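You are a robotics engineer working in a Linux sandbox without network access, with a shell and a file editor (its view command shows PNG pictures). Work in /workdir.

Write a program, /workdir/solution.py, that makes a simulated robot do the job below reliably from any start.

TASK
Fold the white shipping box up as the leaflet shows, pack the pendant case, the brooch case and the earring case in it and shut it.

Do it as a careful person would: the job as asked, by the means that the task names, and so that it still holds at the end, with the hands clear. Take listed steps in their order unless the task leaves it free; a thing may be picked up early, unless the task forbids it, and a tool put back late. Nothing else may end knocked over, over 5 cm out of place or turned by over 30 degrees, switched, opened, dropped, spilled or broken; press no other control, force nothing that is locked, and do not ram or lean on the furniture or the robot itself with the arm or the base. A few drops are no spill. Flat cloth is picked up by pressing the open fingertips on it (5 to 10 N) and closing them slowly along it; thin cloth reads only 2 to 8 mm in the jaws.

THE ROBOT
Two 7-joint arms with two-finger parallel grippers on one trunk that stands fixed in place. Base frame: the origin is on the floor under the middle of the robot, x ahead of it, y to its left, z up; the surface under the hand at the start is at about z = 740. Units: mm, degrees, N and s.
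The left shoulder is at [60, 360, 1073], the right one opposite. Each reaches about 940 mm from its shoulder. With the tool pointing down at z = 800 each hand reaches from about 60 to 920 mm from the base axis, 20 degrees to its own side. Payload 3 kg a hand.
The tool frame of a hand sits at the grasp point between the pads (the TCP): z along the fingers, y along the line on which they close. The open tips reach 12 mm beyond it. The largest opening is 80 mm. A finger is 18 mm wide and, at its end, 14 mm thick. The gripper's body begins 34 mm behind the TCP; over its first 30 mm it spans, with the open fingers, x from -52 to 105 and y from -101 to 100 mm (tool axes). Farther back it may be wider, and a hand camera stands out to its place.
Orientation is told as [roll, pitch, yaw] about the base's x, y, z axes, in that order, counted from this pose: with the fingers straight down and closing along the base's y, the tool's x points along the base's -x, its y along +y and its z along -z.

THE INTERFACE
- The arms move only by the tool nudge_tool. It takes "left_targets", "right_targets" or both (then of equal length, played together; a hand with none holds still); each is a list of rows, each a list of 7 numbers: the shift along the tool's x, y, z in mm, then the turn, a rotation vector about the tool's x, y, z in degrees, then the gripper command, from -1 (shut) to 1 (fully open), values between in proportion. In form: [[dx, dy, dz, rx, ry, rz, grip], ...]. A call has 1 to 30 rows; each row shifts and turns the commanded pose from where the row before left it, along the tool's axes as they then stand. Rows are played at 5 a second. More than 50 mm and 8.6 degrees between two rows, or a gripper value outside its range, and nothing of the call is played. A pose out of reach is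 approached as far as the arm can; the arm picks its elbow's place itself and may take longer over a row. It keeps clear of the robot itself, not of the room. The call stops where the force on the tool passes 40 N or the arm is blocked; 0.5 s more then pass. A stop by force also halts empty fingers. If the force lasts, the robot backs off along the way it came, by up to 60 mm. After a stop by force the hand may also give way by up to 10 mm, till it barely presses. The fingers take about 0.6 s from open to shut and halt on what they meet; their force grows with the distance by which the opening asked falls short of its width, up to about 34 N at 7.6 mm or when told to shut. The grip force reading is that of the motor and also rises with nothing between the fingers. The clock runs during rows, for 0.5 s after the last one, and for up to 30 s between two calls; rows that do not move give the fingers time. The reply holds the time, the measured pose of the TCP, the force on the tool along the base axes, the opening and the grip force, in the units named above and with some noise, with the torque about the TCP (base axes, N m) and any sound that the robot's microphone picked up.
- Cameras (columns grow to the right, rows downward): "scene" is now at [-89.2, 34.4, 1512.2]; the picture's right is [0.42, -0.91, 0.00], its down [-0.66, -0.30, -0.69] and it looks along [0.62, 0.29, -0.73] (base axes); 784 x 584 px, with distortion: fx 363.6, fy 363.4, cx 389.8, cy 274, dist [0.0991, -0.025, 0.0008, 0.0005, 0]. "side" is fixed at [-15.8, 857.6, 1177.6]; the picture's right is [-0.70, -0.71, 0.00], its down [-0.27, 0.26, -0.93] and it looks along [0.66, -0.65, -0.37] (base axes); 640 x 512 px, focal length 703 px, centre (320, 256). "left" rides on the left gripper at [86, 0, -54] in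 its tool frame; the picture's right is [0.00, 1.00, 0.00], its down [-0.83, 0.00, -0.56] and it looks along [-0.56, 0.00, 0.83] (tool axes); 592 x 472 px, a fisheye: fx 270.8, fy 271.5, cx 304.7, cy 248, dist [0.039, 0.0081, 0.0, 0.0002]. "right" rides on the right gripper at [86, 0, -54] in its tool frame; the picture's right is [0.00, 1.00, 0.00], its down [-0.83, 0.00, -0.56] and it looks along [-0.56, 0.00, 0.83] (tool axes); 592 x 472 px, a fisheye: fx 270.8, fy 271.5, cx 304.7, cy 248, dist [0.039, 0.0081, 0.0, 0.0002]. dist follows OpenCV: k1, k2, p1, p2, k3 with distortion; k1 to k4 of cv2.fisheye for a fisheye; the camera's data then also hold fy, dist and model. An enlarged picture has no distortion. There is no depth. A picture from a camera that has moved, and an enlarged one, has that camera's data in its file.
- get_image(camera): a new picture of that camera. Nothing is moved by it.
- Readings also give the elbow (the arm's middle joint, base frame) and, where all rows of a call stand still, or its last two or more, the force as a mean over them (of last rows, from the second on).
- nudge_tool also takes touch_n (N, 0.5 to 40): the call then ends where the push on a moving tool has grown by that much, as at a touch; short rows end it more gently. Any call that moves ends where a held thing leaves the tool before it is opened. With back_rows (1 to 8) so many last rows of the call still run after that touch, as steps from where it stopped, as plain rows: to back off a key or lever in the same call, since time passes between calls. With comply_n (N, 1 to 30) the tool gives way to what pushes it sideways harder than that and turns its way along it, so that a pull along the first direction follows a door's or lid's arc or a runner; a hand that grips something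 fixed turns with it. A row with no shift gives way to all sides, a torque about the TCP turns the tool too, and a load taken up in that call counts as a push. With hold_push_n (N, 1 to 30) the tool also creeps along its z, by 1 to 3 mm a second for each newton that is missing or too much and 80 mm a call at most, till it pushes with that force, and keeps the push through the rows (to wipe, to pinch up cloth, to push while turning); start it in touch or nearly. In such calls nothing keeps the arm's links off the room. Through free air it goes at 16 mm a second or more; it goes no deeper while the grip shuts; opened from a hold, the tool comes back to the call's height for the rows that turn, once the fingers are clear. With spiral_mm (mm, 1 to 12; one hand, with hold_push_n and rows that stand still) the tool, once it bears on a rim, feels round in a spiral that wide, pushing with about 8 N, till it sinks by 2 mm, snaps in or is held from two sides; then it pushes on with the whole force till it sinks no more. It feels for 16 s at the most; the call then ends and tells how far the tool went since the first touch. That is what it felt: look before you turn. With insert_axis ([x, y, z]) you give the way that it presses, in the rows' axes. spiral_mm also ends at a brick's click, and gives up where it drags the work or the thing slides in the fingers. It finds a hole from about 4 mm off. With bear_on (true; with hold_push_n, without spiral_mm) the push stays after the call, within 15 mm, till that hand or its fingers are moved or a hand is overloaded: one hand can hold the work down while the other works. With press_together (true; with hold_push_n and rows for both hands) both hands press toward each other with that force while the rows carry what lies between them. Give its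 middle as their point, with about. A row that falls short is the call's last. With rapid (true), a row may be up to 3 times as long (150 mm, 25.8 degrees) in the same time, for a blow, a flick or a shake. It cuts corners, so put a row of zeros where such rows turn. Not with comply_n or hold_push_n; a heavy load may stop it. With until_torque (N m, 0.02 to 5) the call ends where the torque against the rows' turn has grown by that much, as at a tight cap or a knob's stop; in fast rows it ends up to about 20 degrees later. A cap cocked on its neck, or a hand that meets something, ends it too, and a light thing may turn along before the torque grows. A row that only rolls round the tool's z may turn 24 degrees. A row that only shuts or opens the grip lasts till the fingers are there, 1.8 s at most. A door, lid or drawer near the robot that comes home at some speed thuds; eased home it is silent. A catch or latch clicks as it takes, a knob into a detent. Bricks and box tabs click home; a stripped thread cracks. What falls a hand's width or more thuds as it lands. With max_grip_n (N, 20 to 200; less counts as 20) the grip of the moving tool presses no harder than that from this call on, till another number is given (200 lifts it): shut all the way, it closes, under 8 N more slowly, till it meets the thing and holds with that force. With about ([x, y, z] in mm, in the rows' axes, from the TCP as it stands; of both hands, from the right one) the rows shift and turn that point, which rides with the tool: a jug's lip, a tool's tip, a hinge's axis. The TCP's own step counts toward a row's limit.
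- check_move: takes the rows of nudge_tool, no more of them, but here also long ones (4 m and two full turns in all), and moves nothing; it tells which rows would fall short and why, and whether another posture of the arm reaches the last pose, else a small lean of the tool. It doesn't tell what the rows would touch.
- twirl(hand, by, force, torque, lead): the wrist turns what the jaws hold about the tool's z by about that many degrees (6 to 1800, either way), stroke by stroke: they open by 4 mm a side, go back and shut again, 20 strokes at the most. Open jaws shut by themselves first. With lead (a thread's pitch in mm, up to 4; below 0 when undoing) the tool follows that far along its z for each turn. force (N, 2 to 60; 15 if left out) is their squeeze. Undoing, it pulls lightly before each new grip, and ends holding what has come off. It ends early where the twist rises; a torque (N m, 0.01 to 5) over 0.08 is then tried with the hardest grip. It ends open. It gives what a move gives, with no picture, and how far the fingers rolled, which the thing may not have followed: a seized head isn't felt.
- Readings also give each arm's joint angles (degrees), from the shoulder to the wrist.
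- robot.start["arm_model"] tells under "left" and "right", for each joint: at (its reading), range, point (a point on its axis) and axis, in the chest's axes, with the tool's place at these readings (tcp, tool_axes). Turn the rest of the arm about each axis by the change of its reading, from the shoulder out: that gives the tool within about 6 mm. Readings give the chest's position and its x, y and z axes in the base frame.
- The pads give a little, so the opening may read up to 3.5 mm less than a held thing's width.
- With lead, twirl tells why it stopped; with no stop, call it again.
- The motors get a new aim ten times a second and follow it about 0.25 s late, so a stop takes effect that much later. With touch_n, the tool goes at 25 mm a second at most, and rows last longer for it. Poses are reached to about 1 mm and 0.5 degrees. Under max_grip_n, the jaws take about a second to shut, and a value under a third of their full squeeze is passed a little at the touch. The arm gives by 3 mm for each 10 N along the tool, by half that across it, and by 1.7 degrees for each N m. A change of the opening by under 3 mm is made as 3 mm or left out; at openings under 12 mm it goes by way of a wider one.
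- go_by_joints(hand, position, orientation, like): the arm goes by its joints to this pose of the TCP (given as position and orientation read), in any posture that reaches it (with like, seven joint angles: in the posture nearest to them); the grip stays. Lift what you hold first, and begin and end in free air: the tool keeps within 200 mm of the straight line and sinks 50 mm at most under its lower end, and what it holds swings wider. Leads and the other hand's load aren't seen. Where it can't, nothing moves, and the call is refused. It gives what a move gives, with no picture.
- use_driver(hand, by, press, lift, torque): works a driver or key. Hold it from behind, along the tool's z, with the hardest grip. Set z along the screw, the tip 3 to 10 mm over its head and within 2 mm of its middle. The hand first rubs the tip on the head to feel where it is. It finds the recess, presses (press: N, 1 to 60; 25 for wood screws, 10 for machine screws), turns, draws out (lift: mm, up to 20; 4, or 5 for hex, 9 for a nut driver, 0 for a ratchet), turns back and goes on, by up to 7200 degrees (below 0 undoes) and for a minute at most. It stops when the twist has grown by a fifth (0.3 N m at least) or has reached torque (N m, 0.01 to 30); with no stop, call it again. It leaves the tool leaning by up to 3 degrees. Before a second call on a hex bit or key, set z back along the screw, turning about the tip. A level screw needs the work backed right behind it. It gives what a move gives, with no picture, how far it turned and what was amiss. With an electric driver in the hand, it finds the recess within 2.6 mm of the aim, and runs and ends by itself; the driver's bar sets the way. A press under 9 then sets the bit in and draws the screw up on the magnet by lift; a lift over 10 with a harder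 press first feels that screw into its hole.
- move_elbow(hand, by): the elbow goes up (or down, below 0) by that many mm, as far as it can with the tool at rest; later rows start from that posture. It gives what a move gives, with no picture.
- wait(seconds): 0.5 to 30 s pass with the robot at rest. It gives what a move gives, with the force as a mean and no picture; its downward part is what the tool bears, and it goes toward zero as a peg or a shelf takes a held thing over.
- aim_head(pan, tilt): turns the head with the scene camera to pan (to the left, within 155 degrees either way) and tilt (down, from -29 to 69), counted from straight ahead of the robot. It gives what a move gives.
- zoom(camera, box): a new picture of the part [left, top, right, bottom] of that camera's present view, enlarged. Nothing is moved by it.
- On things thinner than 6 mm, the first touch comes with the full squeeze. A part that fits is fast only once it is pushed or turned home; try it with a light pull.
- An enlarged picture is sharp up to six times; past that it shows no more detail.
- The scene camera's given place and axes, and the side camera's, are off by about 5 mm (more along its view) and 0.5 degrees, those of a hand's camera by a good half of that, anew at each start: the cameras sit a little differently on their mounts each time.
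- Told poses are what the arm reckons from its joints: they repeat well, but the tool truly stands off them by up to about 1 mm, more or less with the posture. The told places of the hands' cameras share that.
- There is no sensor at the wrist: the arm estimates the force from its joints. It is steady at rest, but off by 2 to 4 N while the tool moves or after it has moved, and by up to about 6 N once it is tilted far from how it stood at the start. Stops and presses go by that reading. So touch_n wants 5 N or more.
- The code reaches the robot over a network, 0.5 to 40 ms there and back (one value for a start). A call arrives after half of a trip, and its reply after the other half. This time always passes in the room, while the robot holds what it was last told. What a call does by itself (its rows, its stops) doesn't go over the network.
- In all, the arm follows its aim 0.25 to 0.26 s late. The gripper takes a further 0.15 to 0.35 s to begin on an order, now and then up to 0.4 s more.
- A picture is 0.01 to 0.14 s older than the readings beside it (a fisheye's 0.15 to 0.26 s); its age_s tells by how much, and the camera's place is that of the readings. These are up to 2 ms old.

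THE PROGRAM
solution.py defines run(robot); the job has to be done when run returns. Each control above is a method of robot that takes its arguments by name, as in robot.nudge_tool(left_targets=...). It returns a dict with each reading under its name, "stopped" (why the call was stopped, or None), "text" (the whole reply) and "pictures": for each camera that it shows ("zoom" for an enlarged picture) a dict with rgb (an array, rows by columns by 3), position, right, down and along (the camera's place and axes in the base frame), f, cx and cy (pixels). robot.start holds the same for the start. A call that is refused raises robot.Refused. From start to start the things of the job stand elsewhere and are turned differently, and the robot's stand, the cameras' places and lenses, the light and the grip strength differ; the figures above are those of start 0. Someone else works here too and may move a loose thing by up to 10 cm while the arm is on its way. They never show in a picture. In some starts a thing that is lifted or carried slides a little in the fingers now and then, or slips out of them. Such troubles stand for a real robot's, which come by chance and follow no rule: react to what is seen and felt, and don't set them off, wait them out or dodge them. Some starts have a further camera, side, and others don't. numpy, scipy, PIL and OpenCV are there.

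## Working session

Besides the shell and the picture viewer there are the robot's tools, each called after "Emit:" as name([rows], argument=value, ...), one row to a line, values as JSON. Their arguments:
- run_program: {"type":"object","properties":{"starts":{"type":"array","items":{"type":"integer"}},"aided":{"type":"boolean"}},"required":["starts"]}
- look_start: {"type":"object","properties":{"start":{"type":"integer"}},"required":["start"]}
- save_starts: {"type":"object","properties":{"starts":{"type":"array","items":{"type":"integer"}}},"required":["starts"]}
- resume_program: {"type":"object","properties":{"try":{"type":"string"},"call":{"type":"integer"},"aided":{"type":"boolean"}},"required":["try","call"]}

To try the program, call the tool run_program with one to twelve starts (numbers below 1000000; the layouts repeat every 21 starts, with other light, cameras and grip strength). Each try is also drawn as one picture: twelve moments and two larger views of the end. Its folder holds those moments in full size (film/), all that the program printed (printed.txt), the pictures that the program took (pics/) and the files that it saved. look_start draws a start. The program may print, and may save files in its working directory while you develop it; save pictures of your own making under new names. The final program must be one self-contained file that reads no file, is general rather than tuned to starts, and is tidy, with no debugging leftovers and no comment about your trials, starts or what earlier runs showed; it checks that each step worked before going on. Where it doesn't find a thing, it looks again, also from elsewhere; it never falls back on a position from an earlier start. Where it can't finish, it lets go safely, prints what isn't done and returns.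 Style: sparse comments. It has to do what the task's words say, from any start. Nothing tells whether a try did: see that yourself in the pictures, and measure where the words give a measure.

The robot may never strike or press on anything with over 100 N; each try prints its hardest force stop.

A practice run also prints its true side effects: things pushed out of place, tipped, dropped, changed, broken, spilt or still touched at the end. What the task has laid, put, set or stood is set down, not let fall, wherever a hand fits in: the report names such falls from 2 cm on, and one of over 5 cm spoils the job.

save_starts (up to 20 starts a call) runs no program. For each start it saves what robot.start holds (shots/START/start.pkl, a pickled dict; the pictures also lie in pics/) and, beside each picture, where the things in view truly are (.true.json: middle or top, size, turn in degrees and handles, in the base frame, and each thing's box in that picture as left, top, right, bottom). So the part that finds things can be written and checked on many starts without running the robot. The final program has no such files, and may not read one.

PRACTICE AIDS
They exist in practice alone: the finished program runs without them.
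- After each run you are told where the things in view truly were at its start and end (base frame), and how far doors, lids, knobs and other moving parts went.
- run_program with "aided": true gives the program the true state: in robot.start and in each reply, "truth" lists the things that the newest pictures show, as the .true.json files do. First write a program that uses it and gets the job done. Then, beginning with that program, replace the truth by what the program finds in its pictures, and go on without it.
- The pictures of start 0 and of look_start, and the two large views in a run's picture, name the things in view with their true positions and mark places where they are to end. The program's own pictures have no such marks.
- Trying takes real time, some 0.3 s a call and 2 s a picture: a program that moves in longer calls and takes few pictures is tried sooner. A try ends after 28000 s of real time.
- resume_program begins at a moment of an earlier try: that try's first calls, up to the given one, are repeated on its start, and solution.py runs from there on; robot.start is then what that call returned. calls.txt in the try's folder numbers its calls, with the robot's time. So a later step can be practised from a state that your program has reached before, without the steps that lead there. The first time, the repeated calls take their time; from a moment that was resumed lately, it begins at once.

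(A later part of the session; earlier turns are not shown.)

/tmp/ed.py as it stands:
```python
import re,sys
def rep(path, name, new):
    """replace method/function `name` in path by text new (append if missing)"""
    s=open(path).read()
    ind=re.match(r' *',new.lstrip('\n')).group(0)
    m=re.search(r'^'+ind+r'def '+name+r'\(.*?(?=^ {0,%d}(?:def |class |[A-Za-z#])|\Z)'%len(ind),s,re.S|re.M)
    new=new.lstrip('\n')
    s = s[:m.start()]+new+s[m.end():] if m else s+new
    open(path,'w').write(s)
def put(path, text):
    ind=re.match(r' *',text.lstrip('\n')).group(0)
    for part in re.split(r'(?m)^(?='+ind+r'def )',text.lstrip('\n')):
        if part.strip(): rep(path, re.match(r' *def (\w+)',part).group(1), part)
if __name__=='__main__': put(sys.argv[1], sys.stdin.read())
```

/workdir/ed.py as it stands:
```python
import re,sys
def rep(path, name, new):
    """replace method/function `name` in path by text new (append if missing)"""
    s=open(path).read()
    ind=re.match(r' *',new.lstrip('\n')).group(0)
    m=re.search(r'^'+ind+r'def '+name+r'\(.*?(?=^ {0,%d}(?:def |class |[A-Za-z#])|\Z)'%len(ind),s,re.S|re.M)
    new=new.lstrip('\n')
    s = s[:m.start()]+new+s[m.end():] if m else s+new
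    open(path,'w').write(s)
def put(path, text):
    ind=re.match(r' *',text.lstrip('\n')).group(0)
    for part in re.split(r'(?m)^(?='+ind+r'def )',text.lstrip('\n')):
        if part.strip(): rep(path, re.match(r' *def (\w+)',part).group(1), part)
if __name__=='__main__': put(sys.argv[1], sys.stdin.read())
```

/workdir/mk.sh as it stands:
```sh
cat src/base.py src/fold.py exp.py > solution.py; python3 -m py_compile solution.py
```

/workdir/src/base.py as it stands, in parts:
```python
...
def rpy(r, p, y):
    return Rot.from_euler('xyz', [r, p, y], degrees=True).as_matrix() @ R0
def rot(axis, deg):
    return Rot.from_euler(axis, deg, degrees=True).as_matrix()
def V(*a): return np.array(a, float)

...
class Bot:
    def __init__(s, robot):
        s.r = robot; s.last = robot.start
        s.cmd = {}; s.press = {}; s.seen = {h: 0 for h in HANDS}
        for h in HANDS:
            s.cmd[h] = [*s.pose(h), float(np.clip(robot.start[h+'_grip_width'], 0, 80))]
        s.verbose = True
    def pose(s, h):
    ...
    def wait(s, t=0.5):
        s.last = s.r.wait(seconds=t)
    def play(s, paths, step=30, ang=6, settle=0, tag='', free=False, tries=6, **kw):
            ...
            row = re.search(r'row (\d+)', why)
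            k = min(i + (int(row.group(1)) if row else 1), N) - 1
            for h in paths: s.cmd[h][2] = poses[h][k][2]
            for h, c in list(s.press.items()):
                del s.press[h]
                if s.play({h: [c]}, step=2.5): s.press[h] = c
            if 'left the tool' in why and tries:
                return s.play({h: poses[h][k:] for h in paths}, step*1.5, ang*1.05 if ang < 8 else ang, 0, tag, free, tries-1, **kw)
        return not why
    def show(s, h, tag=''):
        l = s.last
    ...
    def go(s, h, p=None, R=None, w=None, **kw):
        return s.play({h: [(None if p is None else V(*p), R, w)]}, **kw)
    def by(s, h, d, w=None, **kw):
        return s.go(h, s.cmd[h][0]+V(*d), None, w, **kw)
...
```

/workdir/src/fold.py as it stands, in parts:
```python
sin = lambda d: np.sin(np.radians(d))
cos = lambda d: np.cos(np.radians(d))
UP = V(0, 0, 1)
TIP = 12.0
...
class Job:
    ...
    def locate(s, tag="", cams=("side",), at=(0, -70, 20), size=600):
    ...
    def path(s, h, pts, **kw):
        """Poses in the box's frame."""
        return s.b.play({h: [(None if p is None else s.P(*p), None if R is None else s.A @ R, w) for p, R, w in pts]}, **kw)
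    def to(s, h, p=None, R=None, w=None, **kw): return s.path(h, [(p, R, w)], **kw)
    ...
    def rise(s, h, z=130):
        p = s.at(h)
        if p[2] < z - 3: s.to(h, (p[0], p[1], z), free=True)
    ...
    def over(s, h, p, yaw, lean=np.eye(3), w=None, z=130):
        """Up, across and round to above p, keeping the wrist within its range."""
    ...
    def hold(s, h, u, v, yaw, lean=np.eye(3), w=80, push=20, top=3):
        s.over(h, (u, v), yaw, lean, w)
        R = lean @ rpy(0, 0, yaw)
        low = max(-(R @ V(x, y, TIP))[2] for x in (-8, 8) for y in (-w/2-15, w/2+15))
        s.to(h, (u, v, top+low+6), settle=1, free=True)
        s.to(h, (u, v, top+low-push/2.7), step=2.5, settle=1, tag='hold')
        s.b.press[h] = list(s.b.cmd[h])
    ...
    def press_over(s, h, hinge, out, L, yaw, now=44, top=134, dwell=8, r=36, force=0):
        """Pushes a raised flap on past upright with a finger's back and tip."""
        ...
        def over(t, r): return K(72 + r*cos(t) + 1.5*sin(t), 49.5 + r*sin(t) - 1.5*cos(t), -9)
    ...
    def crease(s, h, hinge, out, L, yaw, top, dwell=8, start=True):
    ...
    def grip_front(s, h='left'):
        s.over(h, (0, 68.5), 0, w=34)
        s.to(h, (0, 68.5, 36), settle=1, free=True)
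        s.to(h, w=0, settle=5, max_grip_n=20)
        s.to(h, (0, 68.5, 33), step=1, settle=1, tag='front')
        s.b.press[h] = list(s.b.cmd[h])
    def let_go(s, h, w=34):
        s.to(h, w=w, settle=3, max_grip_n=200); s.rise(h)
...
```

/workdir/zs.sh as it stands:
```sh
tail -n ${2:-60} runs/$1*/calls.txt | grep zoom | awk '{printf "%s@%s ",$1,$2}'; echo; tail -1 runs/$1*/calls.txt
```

Emit:
resume_program(try="runs/044_start0", call=293, aided=true)

```text
start 0: the program ran to its end; ended at 667 s after 83 calls; force stops 7, the hardest at 63 N; side effects: pressed on wallx- with the arm or base; picture: runs/045_start0/film.png
truly, at the start (base frame, mm): white shipping box middle [670.0, 120.0, 741.0], turned -180.0 degrees; pendant case middle [551.0, 537.0, 756.0], turned 163.0 degrees; white shipping box inside top [670.0, 118.0, 743.0], turned -180.0 degrees; brooch case middle [533.0, 454.0, 756.0], turned 168.0 degrees; earring case middle [516.0, 373.0, 756.0], turned 173.0 degrees; white shipping box right back ear middle [550.0, 25.0, 741.0], turned to 0.0 degrees (shut 90.0, open 0.0); white shipping box right lid wing middle [560.0, -69.0, 741.0], turned to 0.0 degrees (shut 90.0, open 0.0); order board middle [533.0, 454.0, 743.0], turned 168.0 degrees; white shipping box right side middle [549.0, 120.0, 741.0], turned to 0.0 degrees (shut 90.0, open 0.0); white shipping box back wall middle [670.0, 24.0, 741.0], turned to -0.0 degrees (shut 90.0, open 0.0); white shipping box lid middle [670.0, -66.0, 741.0], turned to 0.0 degrees (shut 90.0, open 0.0); white shipping box lid flap middle [670.0, -152.0, 741.0], turned to 0.0 degrees (shut 90.0, open 0.0); white shipping box right front ear middle [549.0, 217.0, 741.0],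 turned to -0.0 degrees (shut 90.0, open 0.0); white shipping box left lid wing middle [780.0, -69.0, 741.0], turned to 0.0 degrees (shut 90.0, open 0.0); white shipping box left back ear middle [790.0, 25.0, 741.0], turned to 0.0 degrees (shut 90.0, open 0.0); white shipping box front wall middle [670.0, 216.0, 741.0], turned to -0.0 degrees (shut 90.0, open 0.0)
truly, at the end (base frame, mm): white shipping box middle [441.0, 291.0, 758.0], turned -166.0 degrees; pendant case middle [551.0, 537.0, 756.0], turned 163.0 degrees; white shipping box inside top [441.0, 289.0, 759.0], turned -166.0 degrees; brooch case middle [533.0, 454.0, 756.0], turned 168.0 degrees; earring case middle [516.0, 373.0, 756.0], turned 173.0 degrees; white shipping box lid middle [484.0, 112.0, 746.0], turned to -0.8 degrees (shut 90.0, open 0.0); white shipping box right lid wing middle [378.0, 83.0, 746.0], turned to 0.0 degrees (shut 90.0, open 0.0); white shipping box lid flap middle [504.0, 32.0, 759.0], turned to 35.0 degrees (shut 90.0, open 0.0); white shipping box right back ear middle [391.0, 201.0, 765.0], turned to 83.4 degrees (shut 90.0, open 0.0); white shipping box back wall middle [463.0, 199.0, 743.0], turned to 16.2 degrees (shut 90.0, open 0.0); white shipping box left lid wing middle [592.0, 135.0, 746.0], turned to 0.1 degrees (shut 90.0, open 0.0); white shipping box left back ear middle [525.0, 237.0, 765.0], turned to 90.0 degrees (shut 90.0, open 0.0); white shipping box right side middle [348.0, 262.0, 782.0], turned to 90.1 degrees (shut 90.0, open 0.0); white shipping box left side middle [536.0, 308.0, 782.0], turned to 90.2 degrees (shut 90.0, open 0.0); white shipping box inner wall middle [427.0, 346.0, 798.0], turned to 98.1 degrees (shut 90.0, open 0.0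); white shipping box wall top middle [428.0, 344.0, 822.0], turned to 80.9 degrees (shut 90.0, open 0.0)
truly, parts that move: white shipping box right back ear turns from 90 (shut) to 0 (open) degrees: 0 at the start, 0 to 139.1 on the way, 83.4 at the end; white shipping box right lid wing turns from 90 (shut) to 0 (open) degrees: 0 at the start, -0.1 to 7 on the way, 0 at the end; white shipping box right side turns from 90 (shut) to 0 (open) degrees: 0 at the start, 0 to 91.6 on the way, 90.1 at the end; white shipping box back wall turns from 90 (shut) to 0 (open) degrees: -0 at the start, -0 to 89.2 on the way, 16.2 at the end; white shipping box lid turns from 90 (shut) to 0 (open) degrees: 0 at the start, -2.6 to 14.1 on the way, -0.8 at the end; white shipping box lid flap turns from 90 (shut) to 0 (open) degrees: 0 at the start, 0 to 65.7 on the way, 35 at the end; white shipping box right front ear turns from 90 (shut) to 0 (open) degrees: -0 at the start, -0 to -0 on the way, -0 at the end; white shipping box left lid wing turns from 90 (shut) to 0 (open) degrees: 0 at the start, 0 to 0.1 on the way, 0.1 at the end
0, 741.0, 43.0, 0) 
614.9 up r p[653.2 -58.5 775.3] e[24.9 41.5 -7.3] 4.3 F[-0.4  0.9  0.4] w0.0 stopped in row 12 (right hand): the arm was blocked (hand on the other arm); the commanded the right forearm leant on something, up to 72 N
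   # up (479.0, 43.0, 741.0, 43.0, 0) 
616.2 over r p[645.7 -68.5 777.6] e[37.7 48.4  4.9] 0.1 F[0.1 0.7 1.1] w0.0 stopped in row 5 (right hand): the arm was blocked (forearm on something outside); the com the right forearm leant on something, up to 15 N
   # over (479.0, 43.0, 741.0, 43.0, 0) 
625.6  r p[642.1 -66.9 777.4] e[  7.1  24.9 -10.2] 0.2 F[ 0.4 -0.1  0.3] w0.0 stopped in row 2 (right hand): the arm was blocked (forearm on something outside); the com the right forearm leant on something, up to 29 N
626.5  r p[640.8 -66.  779.3] e[ -1.3   0.9 -91.3] 0.1 F[-0.5 -0.3  0.2] w0.0 stopped in row 2 (right hand): the arm was blocked (forearm on something outside); the com the right forearm leant on something, up to 26 N
   # free (479.0, 43.0, 741.0, 43.0, 0) 
   # wings (479.0, 43.0, 741.0, 43.0, 0) 
627.8  l p[548.2 -98.2 795.9] e[ -0.9   9.8 -74.7] 2.5 F[ 3.2  0.8 -1.6] w80.0 stopped in row 3 (right hand): the arm was blocked (hand on the other arm); the commanded  the right forearm leant on something, up to 158 N
628.7  l p[546.7 -99.6 795.1] e[ 114.5 -192.7  -75.5] 79.8 F[ 1.5 -0.5 -0.7] w76.0 stopped in row 1 (right hand): the arm was blocked (forearm on something outside); the com the right forearm leant on something, up to 64 N
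631.9  l p[433.3  89.4 788.4] e[-2.  -0.3  1. ] 1.2 F[0.1 0.7 4.4] w70.3 stopped in row 1 (left hand): the force on the tool passed its limit at 47 N (the readings the right forearm leant on something, up to 14 N
637.6 front l p[433.3  89.5 789.9] e[ 1.  -3.6 16.3] 0.4 F[1.2 1.4 4.6] w0.1 stopped in row 13 (left hand): the force on the tool passed its limit at 45 N (the reading the right forearm leant on something, up to 9 N
   # grip (479.0, 173.0, 741.0, 11.0, 0) bw=7 rbe=102
638.5  r p[639.  -40.1 813.6] e[ -0.7   1.1 -57. ] 0.1 F[-0.5  0.3 -0.6] w0.0 stopped in row 2 (right hand): the arm was blocked; the commanded pose is now the measured the right forearm leant on something, up to 24 N
   elbow right [357.1, -448.1, 1177.0] [303.0, -268.0, 1271.0]
653.2 over r p[524.  -59.4 756.6] e[-0.1 -0.2 -0. ] 0.1 F[0.  0.4 2.8] w0.0 
   # over (462.0, 235.0, 757.0, 12.0, 12) bw=13 lf=30 rbe=85
   # free (441.0, 291.0, 758.0, 14.0, 14) bw=16 lf=35 rbe=83
   # end (441.0, 291.0, 758.0, 14.0, 14)
```

```bash
cd /workdir; cut -c1-220 runs/045_start0/printed.txt | head -32
```

```text
   # start (509.0, -7.0, 741.0, 4.0, 0) bw=9 fw=90 iw=99 l=-3 lbe=90 lf=35 ls=90 rbe=84 rs=90 wt=81
506.1  l p[ 517.9 -149.2  779.2] e[-0.7 -0.3  9.9] 0.2 F[ 0.6  1.7 -0.4] w80.0  left hand out of reach, approached as far as the arm can: row 4 (row 4: the arm would meet the other arm; short by 15.0 mm and 0.0 degrees)
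508.7 hold l p[ 518.2 -149.1  778.3] e[-0.7 -0.5 30.8] 0.2 F[0.9 2.3 1.2] w80.0 
   # held (509.0, -7.0, 741.0, 4.0, 0) iw=98
   felt -6.6 0.4 [-2.7  1.   0.9]
523.3 one r p[ 400.7 -219.7  780. ] e[-0.4  0.4 -0.3] 0.1 F[-2.5  0.3 -0.8] w0.0 
   # one (513.0, -2.0, 741.0, 9.0, 0) bw=15
   # rest (513.0, -3.0, 747.0, 10.0, 5) 
531.5 up r p[ 448.5 -223.5  781.4] e[-1.2 -1.2 -1.2] 0.3 F[-4.1 -2.4 -0.8] w0.0 
   # up (508.0, 12.0, 742.0, 23.0, 1) bw=12 l=-0 rbe=78 rlw=7
536.3 over r p[ 518.8 -209.8  775.6] e[-1.1 -4.2  2.9] 4.1 F[-13.7 -15.   10.5] w0.0 
   # over (464.0, 23.0, 745.0, 48.0, 2) bw=10 l=-1 rbe=74 rlw=0
547.6  r p[ 554.6 -188.4  778.1] e[12.5  8.1 -9.5] 8.6 F[-1.3  1.1  1. ] w0.0 stopped in row 8 (left hand): the force on the tool passed its limit at 42 N (the readings
552.1  r p[ 550.8 -198.9  781.9] e[ -3.8 -10.5 -88.7] 1.3 F[ 2.8 -2.2 -2.4] w0.0 stopped in row 2 (left hand): the force on the tool passed its limit at 59 N (the readings
   # free (465.0, 24.0, 744.0, 48.0, 2) bw=4 rs=91
555.5  r p[ 547.5 -207.   781.8] e[ -3.3  -8.1 -88.8] 1.8 F[-0.2 -0.1  0.6] w0.0 stopped in row 2 (left hand): the force on the tool passed its limit at 63 N (the readings
   elbow right [294.0, -423.0, 1292.1] [287.0, -377.0, 1307.0]
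560.3  r p[ 545.6 -210.2  773.2] e[-173.8 -210.3  -97.4] 43.6 F[ 1.4  1.3 -2. ] w0.0 stopped in row 1 (right hand): the arm was blocked (hand on the other arm); the commanded  the right forearm leant on something, up to 
   elbow right [296.0, -435.9, 1286.1] [284.0, -359.0, 1310.1]
565.4  r p[ 545.8 -207.6  770.9] e[-171.6 -205.6   11.3] 1.8 F[ 0.9 -1.  -3.3] w0.0 stopped in row 1 (right hand): the arm was blocked (hand on the other arm); the commanded  the right forearm leant on something, up to 7
573.7  r p[ 571.  -181.2  770.3] e[-3.5 -8.1  2.4] 6.9 F[-0.6  0.6  0. ] w0.7 stopped in row 30 (right hand): the force on the tool passed its limit at 40 N (the readin
580.5  r p[ 585.9 -170.4  769. ] e[-13.4 -23.9   2.2] 4.6 F[-0.4  3.4  3.2] w0.0 stopped in row 19 (right hand): the force on the tool passed its limit at 41 N (the readin the right forearm leant on something, up to 32 N
582.8  l p[ 534.2 -137.   758.6] e[15.3 11.6 11.1] 3.8 F[-2.1  8.3  2.6] w80.0 stopped in row 7 (right hand): the arm was blocked (hand on the other arm); the commanded  the right forearm leant on something, up to 49 N
584.2  r p[ 582.7 -169.7  769.5] e[-27.8 -32.6   4.2] 0.6 F[-0.3 -1.3 -0.4] w0.0 stopped in row 1 (right hand): the arm was blocked (hand on the other arm); the commanded  the right forearm leant on something, up to 36 N
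600.0  r p[639.4 -77.3 780.3] e[-26.7 -12.1  21.7] 20.6 F[  1.8 -16.8 -13.7] w1.4 stopped in row 1 (right hand): the arm was blocked (hand on the other arm); the commanded  the right forearm leant on something, up to 195
602.4  r p[639.9 -67.3 786.9] e[-30.8 -19.7  18.9] 5.9 F[  2.9 -11.2 -10.9] w1.3 stopped in row 1 (right hand): the arm was blocked (hand on the other arm); the commanded  the right forearm leant on something, up to 133 
   felt -95.3 -88.3 [  2.9 -11.2 -10.9]
606.8 one r p[642.6 -62.5 790.4] e[ 2.6 25.5 10.1] 8.6 F[ 0.4 -5.  -4.5] w0.7 stopped in row 2 (right hand): the arm was blocked (hand on the other arm); the commanded  the right forearm leant on something, up to 106 N
   # one (480.0, 42.0, 741.0, 43.0, 0) rbe=75
611.0  r p[643.  -63.  791.2] e[-16.4   7.9  35.6] 0.5 F[ 1.  -1.5 -1.8] w0.0 stopped in row 2 (right hand): the arm was blocked (hand on the other arm); the commanded  the right forearm leant on something, up to 39 N
   # rest (480.0, 42.0, 741.0, 43.0, 0) 
614.9 up r p[653.2 -58.5 775.3] e[24.9 41.5 -7.3] 4.3 F[-0.4  0.9  0.4] w0.0 stopped in row 12 (right hand): the arm was blocked (hand on the other arm); the commanded the right forearm leant on something, up to 72 N
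```

View /workdir/runs/045_start0/film.png

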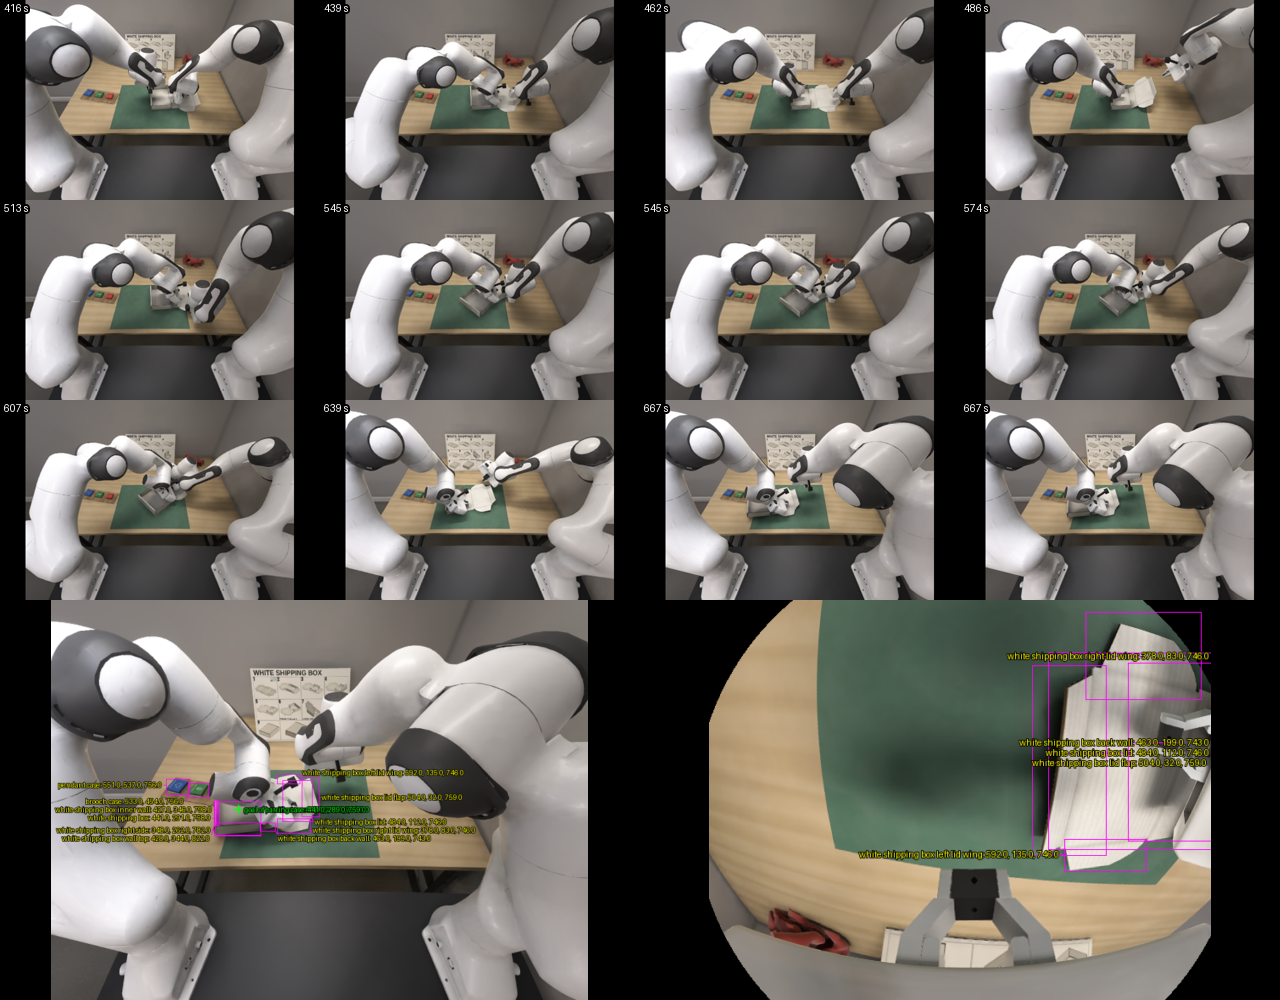

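```bash
cd /workdir; python3 - <<'EOF'
s=open('src/base.py').read()
s=s.replace("""        return not why
    def show""","""        if s.strict and (why or 'out of reach' in s.last['text']): raise RuntimeError('fault')
        return not why
    def show""").replace("s.verbose = True","s.verbose = True; s.strict = True")
open('src/base.py','w').write(s)
EOF
cat > exp.py <<'EOF'
def run(robot):
    j = Job(robot); b = j.b
    j.C = V(504, -7, 740.6); j.locate('start')
    b.cmd['left'][2] = 0
    j.let_go('left')
    j.over('right', (-140, -250), 90, w=0)
    j.hold('left', 0, -142, 90, rot('x', -42), push=28)
    j.locate('held')
    j.crease('right', (-92, -205, 0), (-1, 0, 0), 39, 90, 146)
    j.crease('right', (92, -205, 0), (1, 0, 0), 39, 90, 146)
    j.locate('wings')
    j.over('right', (0, -310), 0, w=0)
    j.grip_front(); j.locate('grip')
    j.press_over('right', (0, -253, 0), (0, -1, 0), 38, 0, now=35, top=178, r=30)
    j.locate('end', ('side', 'scene'), (0, -150, 20), 400)
EOF
sh mk.sh
```

```text
(no output)
```

Emit:
resume_program(try="runs/044_start0", call=293, aided=true)

```text
start 0: the program crashed; ended at 615 s after 64 calls; force stops 1, the hardest at 43 N; side effects: order box front is still touched; order box inner is still touched; order box lid is still touched; order box flap is still touched; picture: runs/046_start0/film.png
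truly, at the start (base frame, mm): white shipping box middle [670.0, 120.0, 741.0], turned -180.0 degrees; pendant case middle [551.0, 537.0, 756.0], turned 163.0 degrees; white shipping box inside top [670.0, 118.0, 743.0], turned -180.0 degrees; brooch case middle [533.0, 454.0, 756.0], turned 168.0 degrees; earring case middle [516.0, 373.0, 756.0], turned 173.0 degrees; white shipping box right back ear middle [550.0, 25.0, 741.0], turned to 0.0 degrees (shut 90.0, open 0.0); white shipping box right lid wing middle [560.0, -69.0, 741.0], turned to 0.0 degrees (shut 90.0, open 0.0); order board middle [533.0, 454.0, 743.0], turned 168.0 degrees; white shipping box right side middle [549.0, 120.0, 741.0], turned to 0.0 degrees (shut 90.0, open 0.0); white shipping box back wall middle [670.0, 24.0, 741.0], turned to -0.0 degrees (shut 90.0, open 0.0); white shipping box lid middle [670.0, -66.0, 741.0], turned to 0.0 degrees (shut 90.0, open 0.0); white shipping box lid flap middle [670.0, -152.0, 741.0], turned to 0.0 degrees (shut 90.0, open 0.0); white shipping box right front ear middle [549.0, 217.0, 741.0], turned to -0.0 degrees (shut 90.0, open 0.0); white shipping box left lid wing middle [780.0, -69.0, 741.0], turned to 0.0 degrees (shut 90.0, open 0.0); white shipping box left back ear middle [790.0, 25.0, 741.0], turned to 0.0 degrees (shut 90.0, open 0.0); white shipping box front wall middle [670.0, 216.0, 741.0], turned to -0.0 degrees (shut 90.0, open 0.0)
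truly, at the end (base frame, mm): white shipping box middle [512.0, -1.0, 741.0], turned -176.0 degrees; pendant case middle [551.0, 537.0, 756.0], turned 163.0 degrees; white shipping box inside top [512.0, -3.0, 743.0], turned -176.0 degrees; brooch case middle [533.0, 454.0, 756.0], turned 168.0 degrees; earring case middle [516.0, 373.0, 756.0], turned 173.0 degrees; white shipping box inner wall middle [507.0, 64.0, 767.0], turned to 99.1 degrees (shut 90.0, open 0.0); white shipping box front wall middle [507.0, 70.0, 766.0], turned to 90.6 degrees (shut 90.0, open 0.0); white shipping box wall top middle [507.0, 67.0, 790.0], turned to 81.3 degrees (shut 90.0, open 0.0); white shipping box lid flap middle [529.0, -245.0, 768.0], turned to 110.7 degrees (shut 90.0, open 0.0); white shipping box right front ear middle [440.0, 62.0, 766.0], turned to 90.1 degrees (shut 90.0, open 0.0); white shipping box lid middle [525.0, -186.0, 747.0], turned to -0.0 degrees (shut 90.0, open 0.0); white shipping box left side middle [608.0, 6.0, 766.0], turned to 90.2 degrees (shut 90.0, open 0.0); white shipping box right side middle [415.0, -8.0, 766.0], turned to 89.6 degrees (shut 90.0, open 0.0); white shipping box right lid wing middle [432.0, -195.0, 765.0], turned to 84.5 degrees (shut 90.0, open 0.0); white shipping box left lid wing middle [619.0, -182.0, 765.0], turned to 83.9 degrees (shut 90.0, open 0.0); white shipping box left back ear middle [586.0, -64.0, 765.0], turned to 90.4 degrees (shut 90.0, open 0.0)
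truly, parts that move: white shipping box right back ear turns from 90 (shut) to 0 (open) degrees: 0 at the start, 0 to 83.7 on the way, 83.4 at the end; white shipping box right lid wing turns from 90 (shut) to 0 (open) degrees: 0 at the start, 0 to 142.9 on the way, 84.5 at the end; white shipping box right side turns from 90 (shut) to 0 (open) degrees: 0 at the start, 0 to 89.6 on the way, 89.6 at the end; white shipping box back wall turns from 90 (shut) to 0 (open) degrees: -0 at the start, -0 to 11.1 on the way, 11.1 at the end; white shipping box lid turns from 90 (shut) to 0 (open) degrees: 0 at the start, -2.6 to 1.1 on the way, -0 at the end; white shipping box lid flap turns from 90 (shut) to 0 (open) degrees: 0 at the start, 0 to 111.6 on the way, 110.7 at the end; white shipping box right front ear turns from 90 (shut) to 0 (open) degrees: -0 at the start, -0 to 90.7 on the way, 90.1 at the end; white shipping box left lid wing turns from 90 (shut) to 0 (open) degrees: 0 at the start, 0 to 142 on the way, 83.9 at the end
   # free (511.0, -8.0, 753.0, 4.0, 9) rlw=85
   felt 1.5 2.5 [6.5 0.7 1.1]
556.3 one r p[ 658.  -204.2  782. ] e[ 2.4 -0.8  1.7] 0.3 F[ 7.1 -0.6 -0.1] w0.0 
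   # one (511.0, -9.0, 753.0, 4.0, 9) llw=46
   # rest (511.0, -9.0, 753.0, 4.0, 9) llw=22
564.7 up r p[ 633.9 -206.1  782.8] e[ 0.4 -0.1  0.2] 0.1 F[ 5.1  1.7 -0.1] w0.0 
   # up (511.0, -9.0, 753.0, 4.0, 9) llw=87
567.6 over r p[ 608.  -207.8  774.5] e[ 0.8 -0.   1.8] 0.1 F[ 4.4 -0.9  4.9] w0.0 
   # over (511.0, -9.0, 753.0, 4.0, 9) llw=140
   # free (511.0, -9.0, 753.0, 4.0, 9) llw=84
   # wings (511.0, -9.0, 753.0, 4.0, 9) 
   elbow right [288.1, -408.0, 1302.1] [278.1, -365.1, 1315.9]
   elbow right [188.9, -359.8, 1373.0] [188.9, -359.8, 1373.0]
594.6 front l p[506.8  59.1 776.3] e[ 0.6 -0.2  2.7] 0.1 F[-0.2  1.2  5.7] w9.5 
   # grip (510.0, -9.0, 741.0, 4.0, 0) bw=11 iw=99
   elbow right [188.9, -359.8, 1373.0] [188.9, -359.8, 1373.0]
   elbow right [188.1, -361.1, 1373.0] [188.2, -360.0, 1372.9]
603.6 over r p[ 528.7 -260.   757.1] e[  2.2 -15.    0.4] 1.1 F[  1.9 -37.2   4.3] w0.0 
   # over (511.0, 4.0, 741.0, 4.0, 0) fw=91 l=1 lf=112 rfe=91
613.0  r p[ 528.9 -260.   758.6] e[ -2.3  24.6 -28. ] 1.2 F[ 0.5 -4.1  1.7] w0.0 stopped in row 2 (right hand): the force on the tool passed its limit at 43 N (the reading
Traceback (most recent call last):
  File "solution.py", line 440, in run
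    j.press_over('right', (0, -253, 0), (0, -1, 0), 38, 0, now=35, top=178, r=30)
    ~~~~~~~~~~~~^^^^^^^^^^^^^^^^^^^^^^^^^^^^^^^^^^^^^^^^^^^^^^^^^^^^^^^^^^^^^^^^^
  File "solution.py", line 240, in press_over
    s.path(h, [tip(t) for t in np.linspace(top, 90, 6)[1:]] + [tcp(L*0.6, r+4)], step=8)
    ~~~~~~^^^^^^^^^^^^^^^^^^^^^^^^^^^^^^^^^^^^^^^^^^^^^^^^^^^^^^^^^^^^^^^^^^^^^^^^^^^^^^
  File "solution.py", line 157, in path
    return s.b.play({h: [(None if p is None else s.P(*p), None if R is None else s.A @ R, w) for p, R, w in pts]}, **kw)
           ~~~~~~~~^^^^^^^^^^^^^^^^^^^^^^^^^^^^^^^^^^^^^^^^^^^^^^^^^^^^^^^^^^^^^^^^^^^^^^^^^^^^^^^^^^^^^^^^^^^^^^^^^^^^^
  File "solution.py", line 94, in play
    if s.strict and (why or 'out of reach' in s.last['text']): raise RuntimeError('fault')
                                                               ^^^^^^^^^^^^^^^^^^^^^^^^^^^
RuntimeError: fault
```

```bash
cd /workdir; sh zs.sh 046 30; python3 ed.py src/fold.py <<'EOF'
    def fold_flap(s, h='right', now=35, top=180, r=30, L=38, u=0):
        R = rot('x', 20) @ rpy(0, 0, 90)
        def K(a, z): return (V(u, -253-a, z) - R @ V(-8, 0, TIP), R, 0)
        def tip(t): return K(r*cos(t) + 1.5*sin(t), 1.5 + r*sin(t) - 1.5*cos(t))
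        s.over(h, K(L+10, 0)[0], 90, rot('x', 20), w=0)
        s.path(h, [K(L+10, 12)], settle=1, free=True)
        s.path(h, [K(26, 12)] + [tip(t) for t in np.arange(40, 91, 10)], step=5, tag='up'); s.locate('up')
        s.path(h, [tip(t) for t in np.linspace(90, top, 12)[1:]], step=5, settle=1, tag='over'); s.locate('over')
        s.b.wait(8)
        s.path(h, [tip(t) for t in np.linspace(top, 100, 6)[1:]] + [K(12, r+4)], step=8)
        s.rise(h); s.locate('free')
EOF
cat > exp.py <<'EOF'
def run(robot):
    j = Job(robot); b = j.b
    j.C = V(504, -7, 740.6); j.locate('start')
    j.C = V(510, -9, 740.6)
    j.locate = lambda *a, f=j.locate, **k: (f(*a, **k), setattr(j, 'C', V(510, -9.5, 740.6)))
    b.cmd['left'][0][2] -= 10; b.press['left'] = list(b.cmd['left']); b.go('left', step=2)
    j.fold_flap()
    j.over('right', (0, -330), 90, w=0)
    j.rise('left')
    j.locate('unheld', ('side', 'scene'), (0, -100, 20), 500)
    j.grip_front()
    j.locate('end', ('side', 'scene'), (0, -100, 20), 500)
EOF
sh mk.sh
```

```text
329@560.8 331@564.7 333@567.7 337@579.5 338@579.5 347@594.7 354@603.6 
357 614.9 s nudge_tool
```

Emit:
resume_program(try="runs/046_start0", call=338, aided=true)

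```text
start 0: the program crashed; ended at 585 s after 7 calls; force stops 0; side effects: order box lid is still touched; picture: runs/047_start0/film.png
truly, at the start (base frame, mm): white shipping box middle [670.0, 120.0, 741.0], turned -180.0 degrees; pendant case middle [551.0, 537.0, 756.0], turned 163.0 degrees; white shipping box inside top [670.0, 118.0, 743.0], turned -180.0 degrees; brooch case middle [533.0, 454.0, 756.0], turned 168.0 degrees; earring case middle [516.0, 373.0, 756.0], turned 173.0 degrees; white shipping box right back ear middle [550.0, 25.0, 741.0], turned to 0.0 degrees (shut 90.0, open 0.0); white shipping box right lid wing middle [560.0, -69.0, 741.0], turned to 0.0 degrees (shut 90.0, open 0.0); order board middle [533.0, 454.0, 743.0], turned 168.0 degrees; white shipping box right side middle [549.0, 120.0, 741.0], turned to 0.0 degrees (shut 90.0, open 0.0); white shipping box back wall middle [670.0, 24.0, 741.0], turned to -0.0 degrees (shut 90.0, open 0.0); white shipping box lid middle [670.0, -66.0, 741.0], turned to 0.0 degrees (shut 90.0, open 0.0); white shipping box lid flap middle [670.0, -152.0, 741.0], turned to 0.0 degrees (shut 90.0, open 0.0); white shipping box right front ear middle [549.0, 217.0, 741.0], turned to -0.0 degrees (shut 90.0, open 0.0); white shipping box left lid wing middle [780.0, -69.0, 741.0], turned to 0.0 degrees (shut 90.0, open 0.0); white shipping box left back ear middle [790.0, 25.0, 741.0], turned to 0.0 degrees (shut 90.0, open 0.0); white shipping box front wall middle [670.0, 216.0, 741.0], turned to -0.0 degrees (shut 90.0, open 0.0)
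truly, at the end (base frame, mm): white shipping box middle [511.0, -8.0, 753.0], turned -176.0 degrees; pendant case middle [551.0, 537.0, 756.0], turned 163.0 degrees; white shipping box inside top [511.0, -10.0, 754.0], turned -176.0 degrees; brooch case middle [533.0, 454.0, 756.0], turned 168.0 degrees; earring case middle [516.0, 373.0, 756.0], turned 173.0 degrees; white shipping box back wall middle [517.0, -103.0, 741.0], turned to 9.4 degrees (shut 90.0, open 0.0); white shipping box lid middle [524.0, -193.0, 742.0], turned to 0.0 degrees (shut 90.0, open 0.0); white shipping box left back ear middle [585.0, -74.0, 766.0], turned to 90.5 degrees (shut 90.0, open 0.0); white shipping box right back ear middle [446.0, -87.0, 765.0], turned to 83.5 degrees (shut 90.0, open 0.0); white shipping box lid flap middle [530.0, -275.0, 753.0], turned to 34.9 degrees (shut 90.0, open 0.0); white shipping box left lid wing middle [618.0, -189.0, 760.0], turned to 83.9 degrees (shut 90.0, open 0.0); white shipping box right lid wing middle [431.0, -203.0, 760.0], turned to 84.6 degrees (shut 90.0, open 0.0); white shipping box left side middle [607.0, -5.0, 777.0], turned to 90.2 degrees (shut 90.0, open 0.0); white shipping box right side middle [414.0, -19.0, 777.0], turned to 89.6 degrees (shut 90.0, open 0.0); white shipping box inner wall middle [506.0, 51.0, 789.0], turned to 98.1 degrees (shut 90.0, open 0.0); white shipping box wall top middle [506.0, 51.0, 812.0], turned to 80.9 degrees (shut 90.0, open 0.0)
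truly, parts that move: white shipping box right back ear turns from 90 (shut) to 0 (open) degrees: 0 at the start, 0 to 83.7 on the way, 83.5 at the end; white shipping box right lid wing turns from 90 (shut) to 0 (open) degrees: 0 at the start, 0 to 142.9 on the way, 84.6 at the end; white shipping box right side turns from 90 (shut) to 0 (open) degrees: 0 at the start, 0 to 89.6 on the way, 89.6 at the end; white shipping box back wall turns from 90 (shut) to 0 (open) degrees: -0 at the start, -0 to 9.4 on the way, 9.4 at the end; white shipping box lid turns from 90 (shut) to 0 (open) degrees: 0 at the start, -2.6 to 0 on the way, 0 at the end; white shipping box lid flap turns from 90 (shut) to 0 (open) degrees: 0 at the start, 0 to 34.9 on the way, 34.9 at the end; white shipping box right front ear turns from 90 (shut) to 0 (open) degrees: -0 at the start, -0 to 89.6 on the way, 89.6 at the end; white shipping box left lid wing turns from 90 (shut) to 0 (open) degrees: 0 at the start, 0 to 142 on the way, 83.9 at the end
   # start (511.0, -9.0, 753.0, 4.0, 9) bw=9 iw=98 lbe=90 lf=35 llw=84 ls=90 rbe=84 rlw=85 rs=90 wt=81
   elbow right [287.9, -407.9, 1300.9] [278.0, -365.1, 1316.0]
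   elbow right [193.0, -415.1, 1366.0] [193.0, -415.1, 1366.0]
584.6  r p[ 532.6 -321.9  844.7] e[ 0.8 -1.1 83.5] 0.3 F[-0.9  1.2 -0.7] w0.0 stopped in row 3 (right hand): the arm was blocked; the commanded pose is now the measured the right forearm leant on something, up to 21 N
Traceback (most recent call last):
  File "solution.py", line 444, in run
    j.fold_flap()
    ~~~~~~~~~~~^^
  File "solution.py", line 432, in fold_flap
    s.path(h, [K(L+10, 12)], settle=1, free=True)
    ~~~~~~^^^^^^^^^^^^^^^^^^^^^^^^^^^^^^^^^^^^^^^
  File "solution.py", line 157, in path
    return s.b.play({h: [(None if p is None else s.P(*p), None if R is None else s.A @ R, w) for p, R, w in pts]}, **kw)
           ~~~~~~~~^^^^^^^^^^^^^^^^^^^^^^^^^^^^^^^^^^^^^^^^^^^^^^^^^^^^^^^^^^^^^^^^^^^^^^^^^^^^^^^^^^^^^^^^^^^^^^^^^^^^^
  File "solution.py", line 94, in play
    if s.strict and (why or 'out of reach' in s.last['text']): raise RuntimeError('fault')
                                                               ^^^^^^^^^^^^^^^^^^^^^^^^^^^
RuntimeError: fault
```

```bash
cd /workdir; cat > exp.py <<'EOF'
def run(robot):
    j = Job(robot); b = j.b
    j.C = V(504, -7, 740.6); j.locate('start')
    j.over('right', (0, -250), 90, w=0)
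    j.rise('left'); j.locate('unheld')
    j.grip_front()
    b.go('left', (500-5, 70+68.5, 778), rpy(0, 0, 0), step=15)
    j.locate('moved')
    j.let_go('left'); j.locate('free')
    j.over('right', (0, -300), 90, w=0)
    C = j.C.copy()
    j.locate = lambda *a, f=j.locate, **k: (f(*a, **k), setattr(j, 'C', C))
    j.hold('left', 0, -142, 90, rot('x', -42), push=28)
    j.fold_flap()
    j.over('right', (0, -330), 90, w=0)
    j.rise('left')
    del j.locate
    j.locate('unheld', ('side', 'scene'), (0, -100, 20), 500)
    j.grip_front()
    j.locate('end', ('side', 'scene'), (0, -100, 20), 500)
EOF
sh mk.sh
```

```text
(no output)
```

Emit:
resume_program(try="runs/046_start0", call=338, aided=true)

```text
start 0: the program ran to its end; ended at 645 s after 46 calls; force stops 0; side effects: order box front is still touched; order box inner is still touched; picture: runs/048_start0/film.png
truly, at the start (base frame, mm): white shipping box middle [670.0, 120.0, 741.0], turned -180.0 degrees; pendant case middle [551.0, 537.0, 756.0], turned 163.0 degrees; white shipping box inside top [670.0, 118.0, 743.0], turned -180.0 degrees; brooch case middle [533.0, 454.0, 756.0], turned 168.0 degrees; earring case middle [516.0, 373.0, 756.0], turned 173.0 degrees; white shipping box right back ear middle [550.0, 25.0, 741.0], turned to 0.0 degrees (shut 90.0, open 0.0); white shipping box right lid wing middle [560.0, -69.0, 741.0], turned to 0.0 degrees (shut 90.0, open 0.0); order board middle [533.0, 454.0, 743.0], turned 168.0 degrees; white shipping box right side middle [549.0, 120.0, 741.0], turned to 0.0 degrees (shut 90.0, open 0.0); white shipping box back wall middle [670.0, 24.0, 741.0], turned to -0.0 degrees (shut 90.0, open 0.0); white shipping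 box lid middle [670.0, -66.0, 741.0], turned to 0.0 degrees (shut 90.0, open 0.0); white shipping box lid flap middle [670.0, -152.0, 741.0], turned to 0.0 degrees (shut 90.0, open 0.0); white shipping box right front ear middle [549.0, 217.0, 741.0], turned to -0.0 degrees (shut 90.0, open 0.0); white shipping box left lid wing middle [780.0, -69.0, 741.0], turned to 0.0 degrees (shut 90.0, open 0.0); white shipping box left back ear middle [790.0, 25.0, 741.0], turned to 0.0 degrees (shut 90.0, open 0.0); white shipping box front wall middle [670.0, 216.0, 741.0], turned to -0.0 degrees (shut 90.0, open 0.0)
truly, at the end (base frame, mm): white shipping box middle [494.0, 72.0, 741.0], turned -180.0 degrees; pendant case middle [551.0, 537.0, 756.0], turned 163.0 degrees; white shipping box inside top [494.0, 71.0, 743.0], turned -180.0 degrees; brooch case middle [533.0, 454.0, 756.0], turned 168.0 degrees; earring case middle [516.0, 373.0, 756.0], turned 173.0 degrees; white shipping box inner wall middle [494.0, 138.0, 767.0], turned to 99.3 degrees (shut 90.0, open 0.0); white shipping box front wall middle [494.0, 144.0, 766.0], turned to 89.6 degrees (shut 90.0, open 0.0); white shipping box wall top middle [494.0, 141.0, 790.0], turned to 81.2 degrees (shut 90.0, open 0.0); white shipping box lid flap middle [494.0, -168.0, 798.0], turned to 102.8 degrees (shut 90.0, open 0.0); white shipping box left side middle [590.0, 73.0, 766.0], turned to 90.2 degrees (shut 90.0, open 0.0); white shipping box right side middle [397.0, 72.0, 766.0], turned to 89.6 degrees (shut 90.0, open 0.0); white shipping box left back ear middle [564.0, 5.0, 765.0], turned to 90.4 degrees (shut 90.0, open 0.0); white shipping box right back ear middle [424.0, 1.0, 766.0], turned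 to 83.4 degrees (shut 90.0, open 0.0); white shipping box back wall middle [494.0, -23.0, 747.0], turned to 12.3 degrees (shut 90.0, open 0.0); white shipping box lid middle [494.0, -111.0, 766.0], turned to -0.1 degrees (shut 90.0, open 0.0); white shipping box left lid wing middle [588.0, -110.0, 784.0], turned to 83.9 degrees (shut 90.0, open 0.0)
truly, parts that move: white shipping box right back ear turns from 90 (shut) to 0 (open) degrees: 0 at the start, 0 to 83.5 on the way, 83.4 at the end; white shipping box right lid wing turns from 90 (shut) to 0 (open) degrees: 0 at the start, 0 to 84.6 on the way, 84.5 at the end; white shipping box right side turns from 90 (shut) to 0 (open) degrees: 0 at the start, 0 to 89.6 on the way, 89.6 at the end; white shipping box back wall turns from 90 (shut) to 0 (open) degrees: -0 at the start, -0 to 12.3 on the way, 12.3 at the end; white shipping box lid turns from 90 (shut) to 0 (open) degrees: 0 at the start, -0.4 to 0.1 on the way, -0.1 at the end; white shipping box lid flap turns from 90 (shut) to 0 (open) degrees: 0 at the start, 0 to 172 on the way, 102.8 at the end; white shipping box right front ear turns from 90 (shut) to 0 (open) degrees: -0 at the start, -0 to -0 on the way, -0 at the end; white shipping box left lid wing turns from 90 (shut) to 0 (open) degrees: 0 at the start, 0 to 83.9 on the way, 83.9 at the end
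   # start (511.0, -9.0, 753.0, 4.0, 9) bw=9 iw=98 lbe=90 lf=35 llw=84 ls=90 rbe=84 rlw=85 rs=90 wt=81
   elbow right [288.2, -408.1, 1302.0] [277.8, -364.2, 1316.0]
   elbow right [195.0, -364.1, 1370.0] [195.0, -364.1, 1370.0]
   # unheld (510.0, -7.0, 741.0, 4.0, 0) bw=11
594.3 front l p[505.4  61.1 776.4] e[ 0.2 -0.2  2.8] 0.1 F[-1.5  1.6  6.6] w9.6 
   # moved (495.0, 70.0, 743.0, 0.0, 0) fw=90 iw=99
   # free (495.0, 70.0, 741.0, 0.0, 0) iw=98
   elbow right [195.0, -364.1, 1370.0] [195.0, -364.1, 1370.0]
607.7 hold l p[495.4 -72.3 757.8] e[ 0.4 -0.3 10.3] 0.4 F[-4.3  5.2 26. ] w79.5 
   elbow right [176.0, -362.9, 1377.8] [174.9, -363.0, 1378.9]
615.1 up r p[ 494.5 -197.6  781.2] e[-0.5 -1.4  0.5] 0.4 F[-0.5 -3.2  0.4] w0.0 
   # up (494.0, 70.0, 755.0, 0.0, 11) lf=86
618.1 over r p[ 494.8 -164.5  759.1] e[-0.2  0.1  6.9] 0.4 F[-2.7 -0.1 19.6] w0.0 
   # over (494.0, 70.0, 755.0, 0.0, 11) lf=172
   # free (495.0, 70.0, 755.0, 0.0, 11) lf=103
   elbow right [183.0, -356.9, 1376.0] [183.0, -356.9, 1376.0]
   elbow right [170.0, -351.8, 1380.0] [170.0, -351.8, 1380.0]
   # unheld (494.0, 72.0, 741.0, 0.0, 0) bw=12
644.5 front l p[494.  140.6 776.5] e[-0.   0.1  2.9] 0.2 F[-0.9  2.8  7.4] w9.5 
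   # end (494.0, 72.0, 741.0, 0.0, 0) iw=99
```

```bash
cd /workdir; python3 ed.py src/fold.py <<'EOF'
    def hold_rim(s, h='left', lean=30, push=14):
        L = rot('x', -lean); R = L @ rpy(0, 0, -90)
        p = V(0, 75, 51) - R @ V(0, 0, TIP)
        s.over(h, p, -90, L, w=80)
        s.to(h, p + UP*8, settle=1, free=True)
        s.to(h, p - UP*push/2.7, step=2, settle=2, tag='rim')
        s.b.press[h] = list(s.b.cmd[h])
    def shut_lid(s, h='right', r=105):
        R = rot('x', 45) @ rpy(0, 0, -90)
        def pose(hinge, t, r):
            d, n = V(0, -cos(t), sin(t)), V(0, -sin(t), -cos(t))
            low = min((R @ V(x, 0, TIP) for x in (-8, 8)), key=lambda c: c @ n)
            return (V(*hinge) + d*r + n*1.5 - low, R, 0)
        low = (0, -72, 1.5); top = (0, -72, 49.5)
        s.over(h, pose(low, 4, 200)[0], -90, rot('x', 45), 0, z=130)
        s.path(h, [pose(low, 5, 200)], settle=1, free=True)
        s.path(h, [pose(low, 7, 165), pose(low, 12, 155)], step=8, tag='in'); s.locate('in')
        s.path(h, [pose(low, t, 150) for t in np.arange(16, 60, 4)], step=12, tag='up'); s.locate('up')
        s.path(h, [pose(low, t, 150) for t in np.arange(60, 91, 5)], step=12, tag='up'); s.locate('up')
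        for part, r in (((95, 100, 110, 120), 100), ((128, 136, 144, 150), 95), ((155, 160, 165), 93), ((170, 175), 92), ((178, 181, 183), 92)):
            s.path(h, [pose(top, t, r) for t in part], step=5, settle=1, tag=f't{part[-1]}')
            s.locate('', at=(0, 0, 40), size=330)
        s.b.wait(3)
        s.b.by(h, (0, 0, 40), step=10, tag='off')
        s.b.wait(3)
        s.locate('end', ('side', 'scene'), (0, 0, 40), 330)
EOF
cat > exp.py <<'EOF'
def run(robot):
    j = Job(robot); b = j.b
    j.C = V(495, 70, 740.6); j.locate('start')
    b.cmd['left'][2] = 0
    j.let_go('left')
    j.hold_rim(); j.locate('rim')
    j.shut_lid()
EOF
sh mk.sh; tail -1 runs/048*/calls.txt
```

```text
384 644.6 s zoom
```

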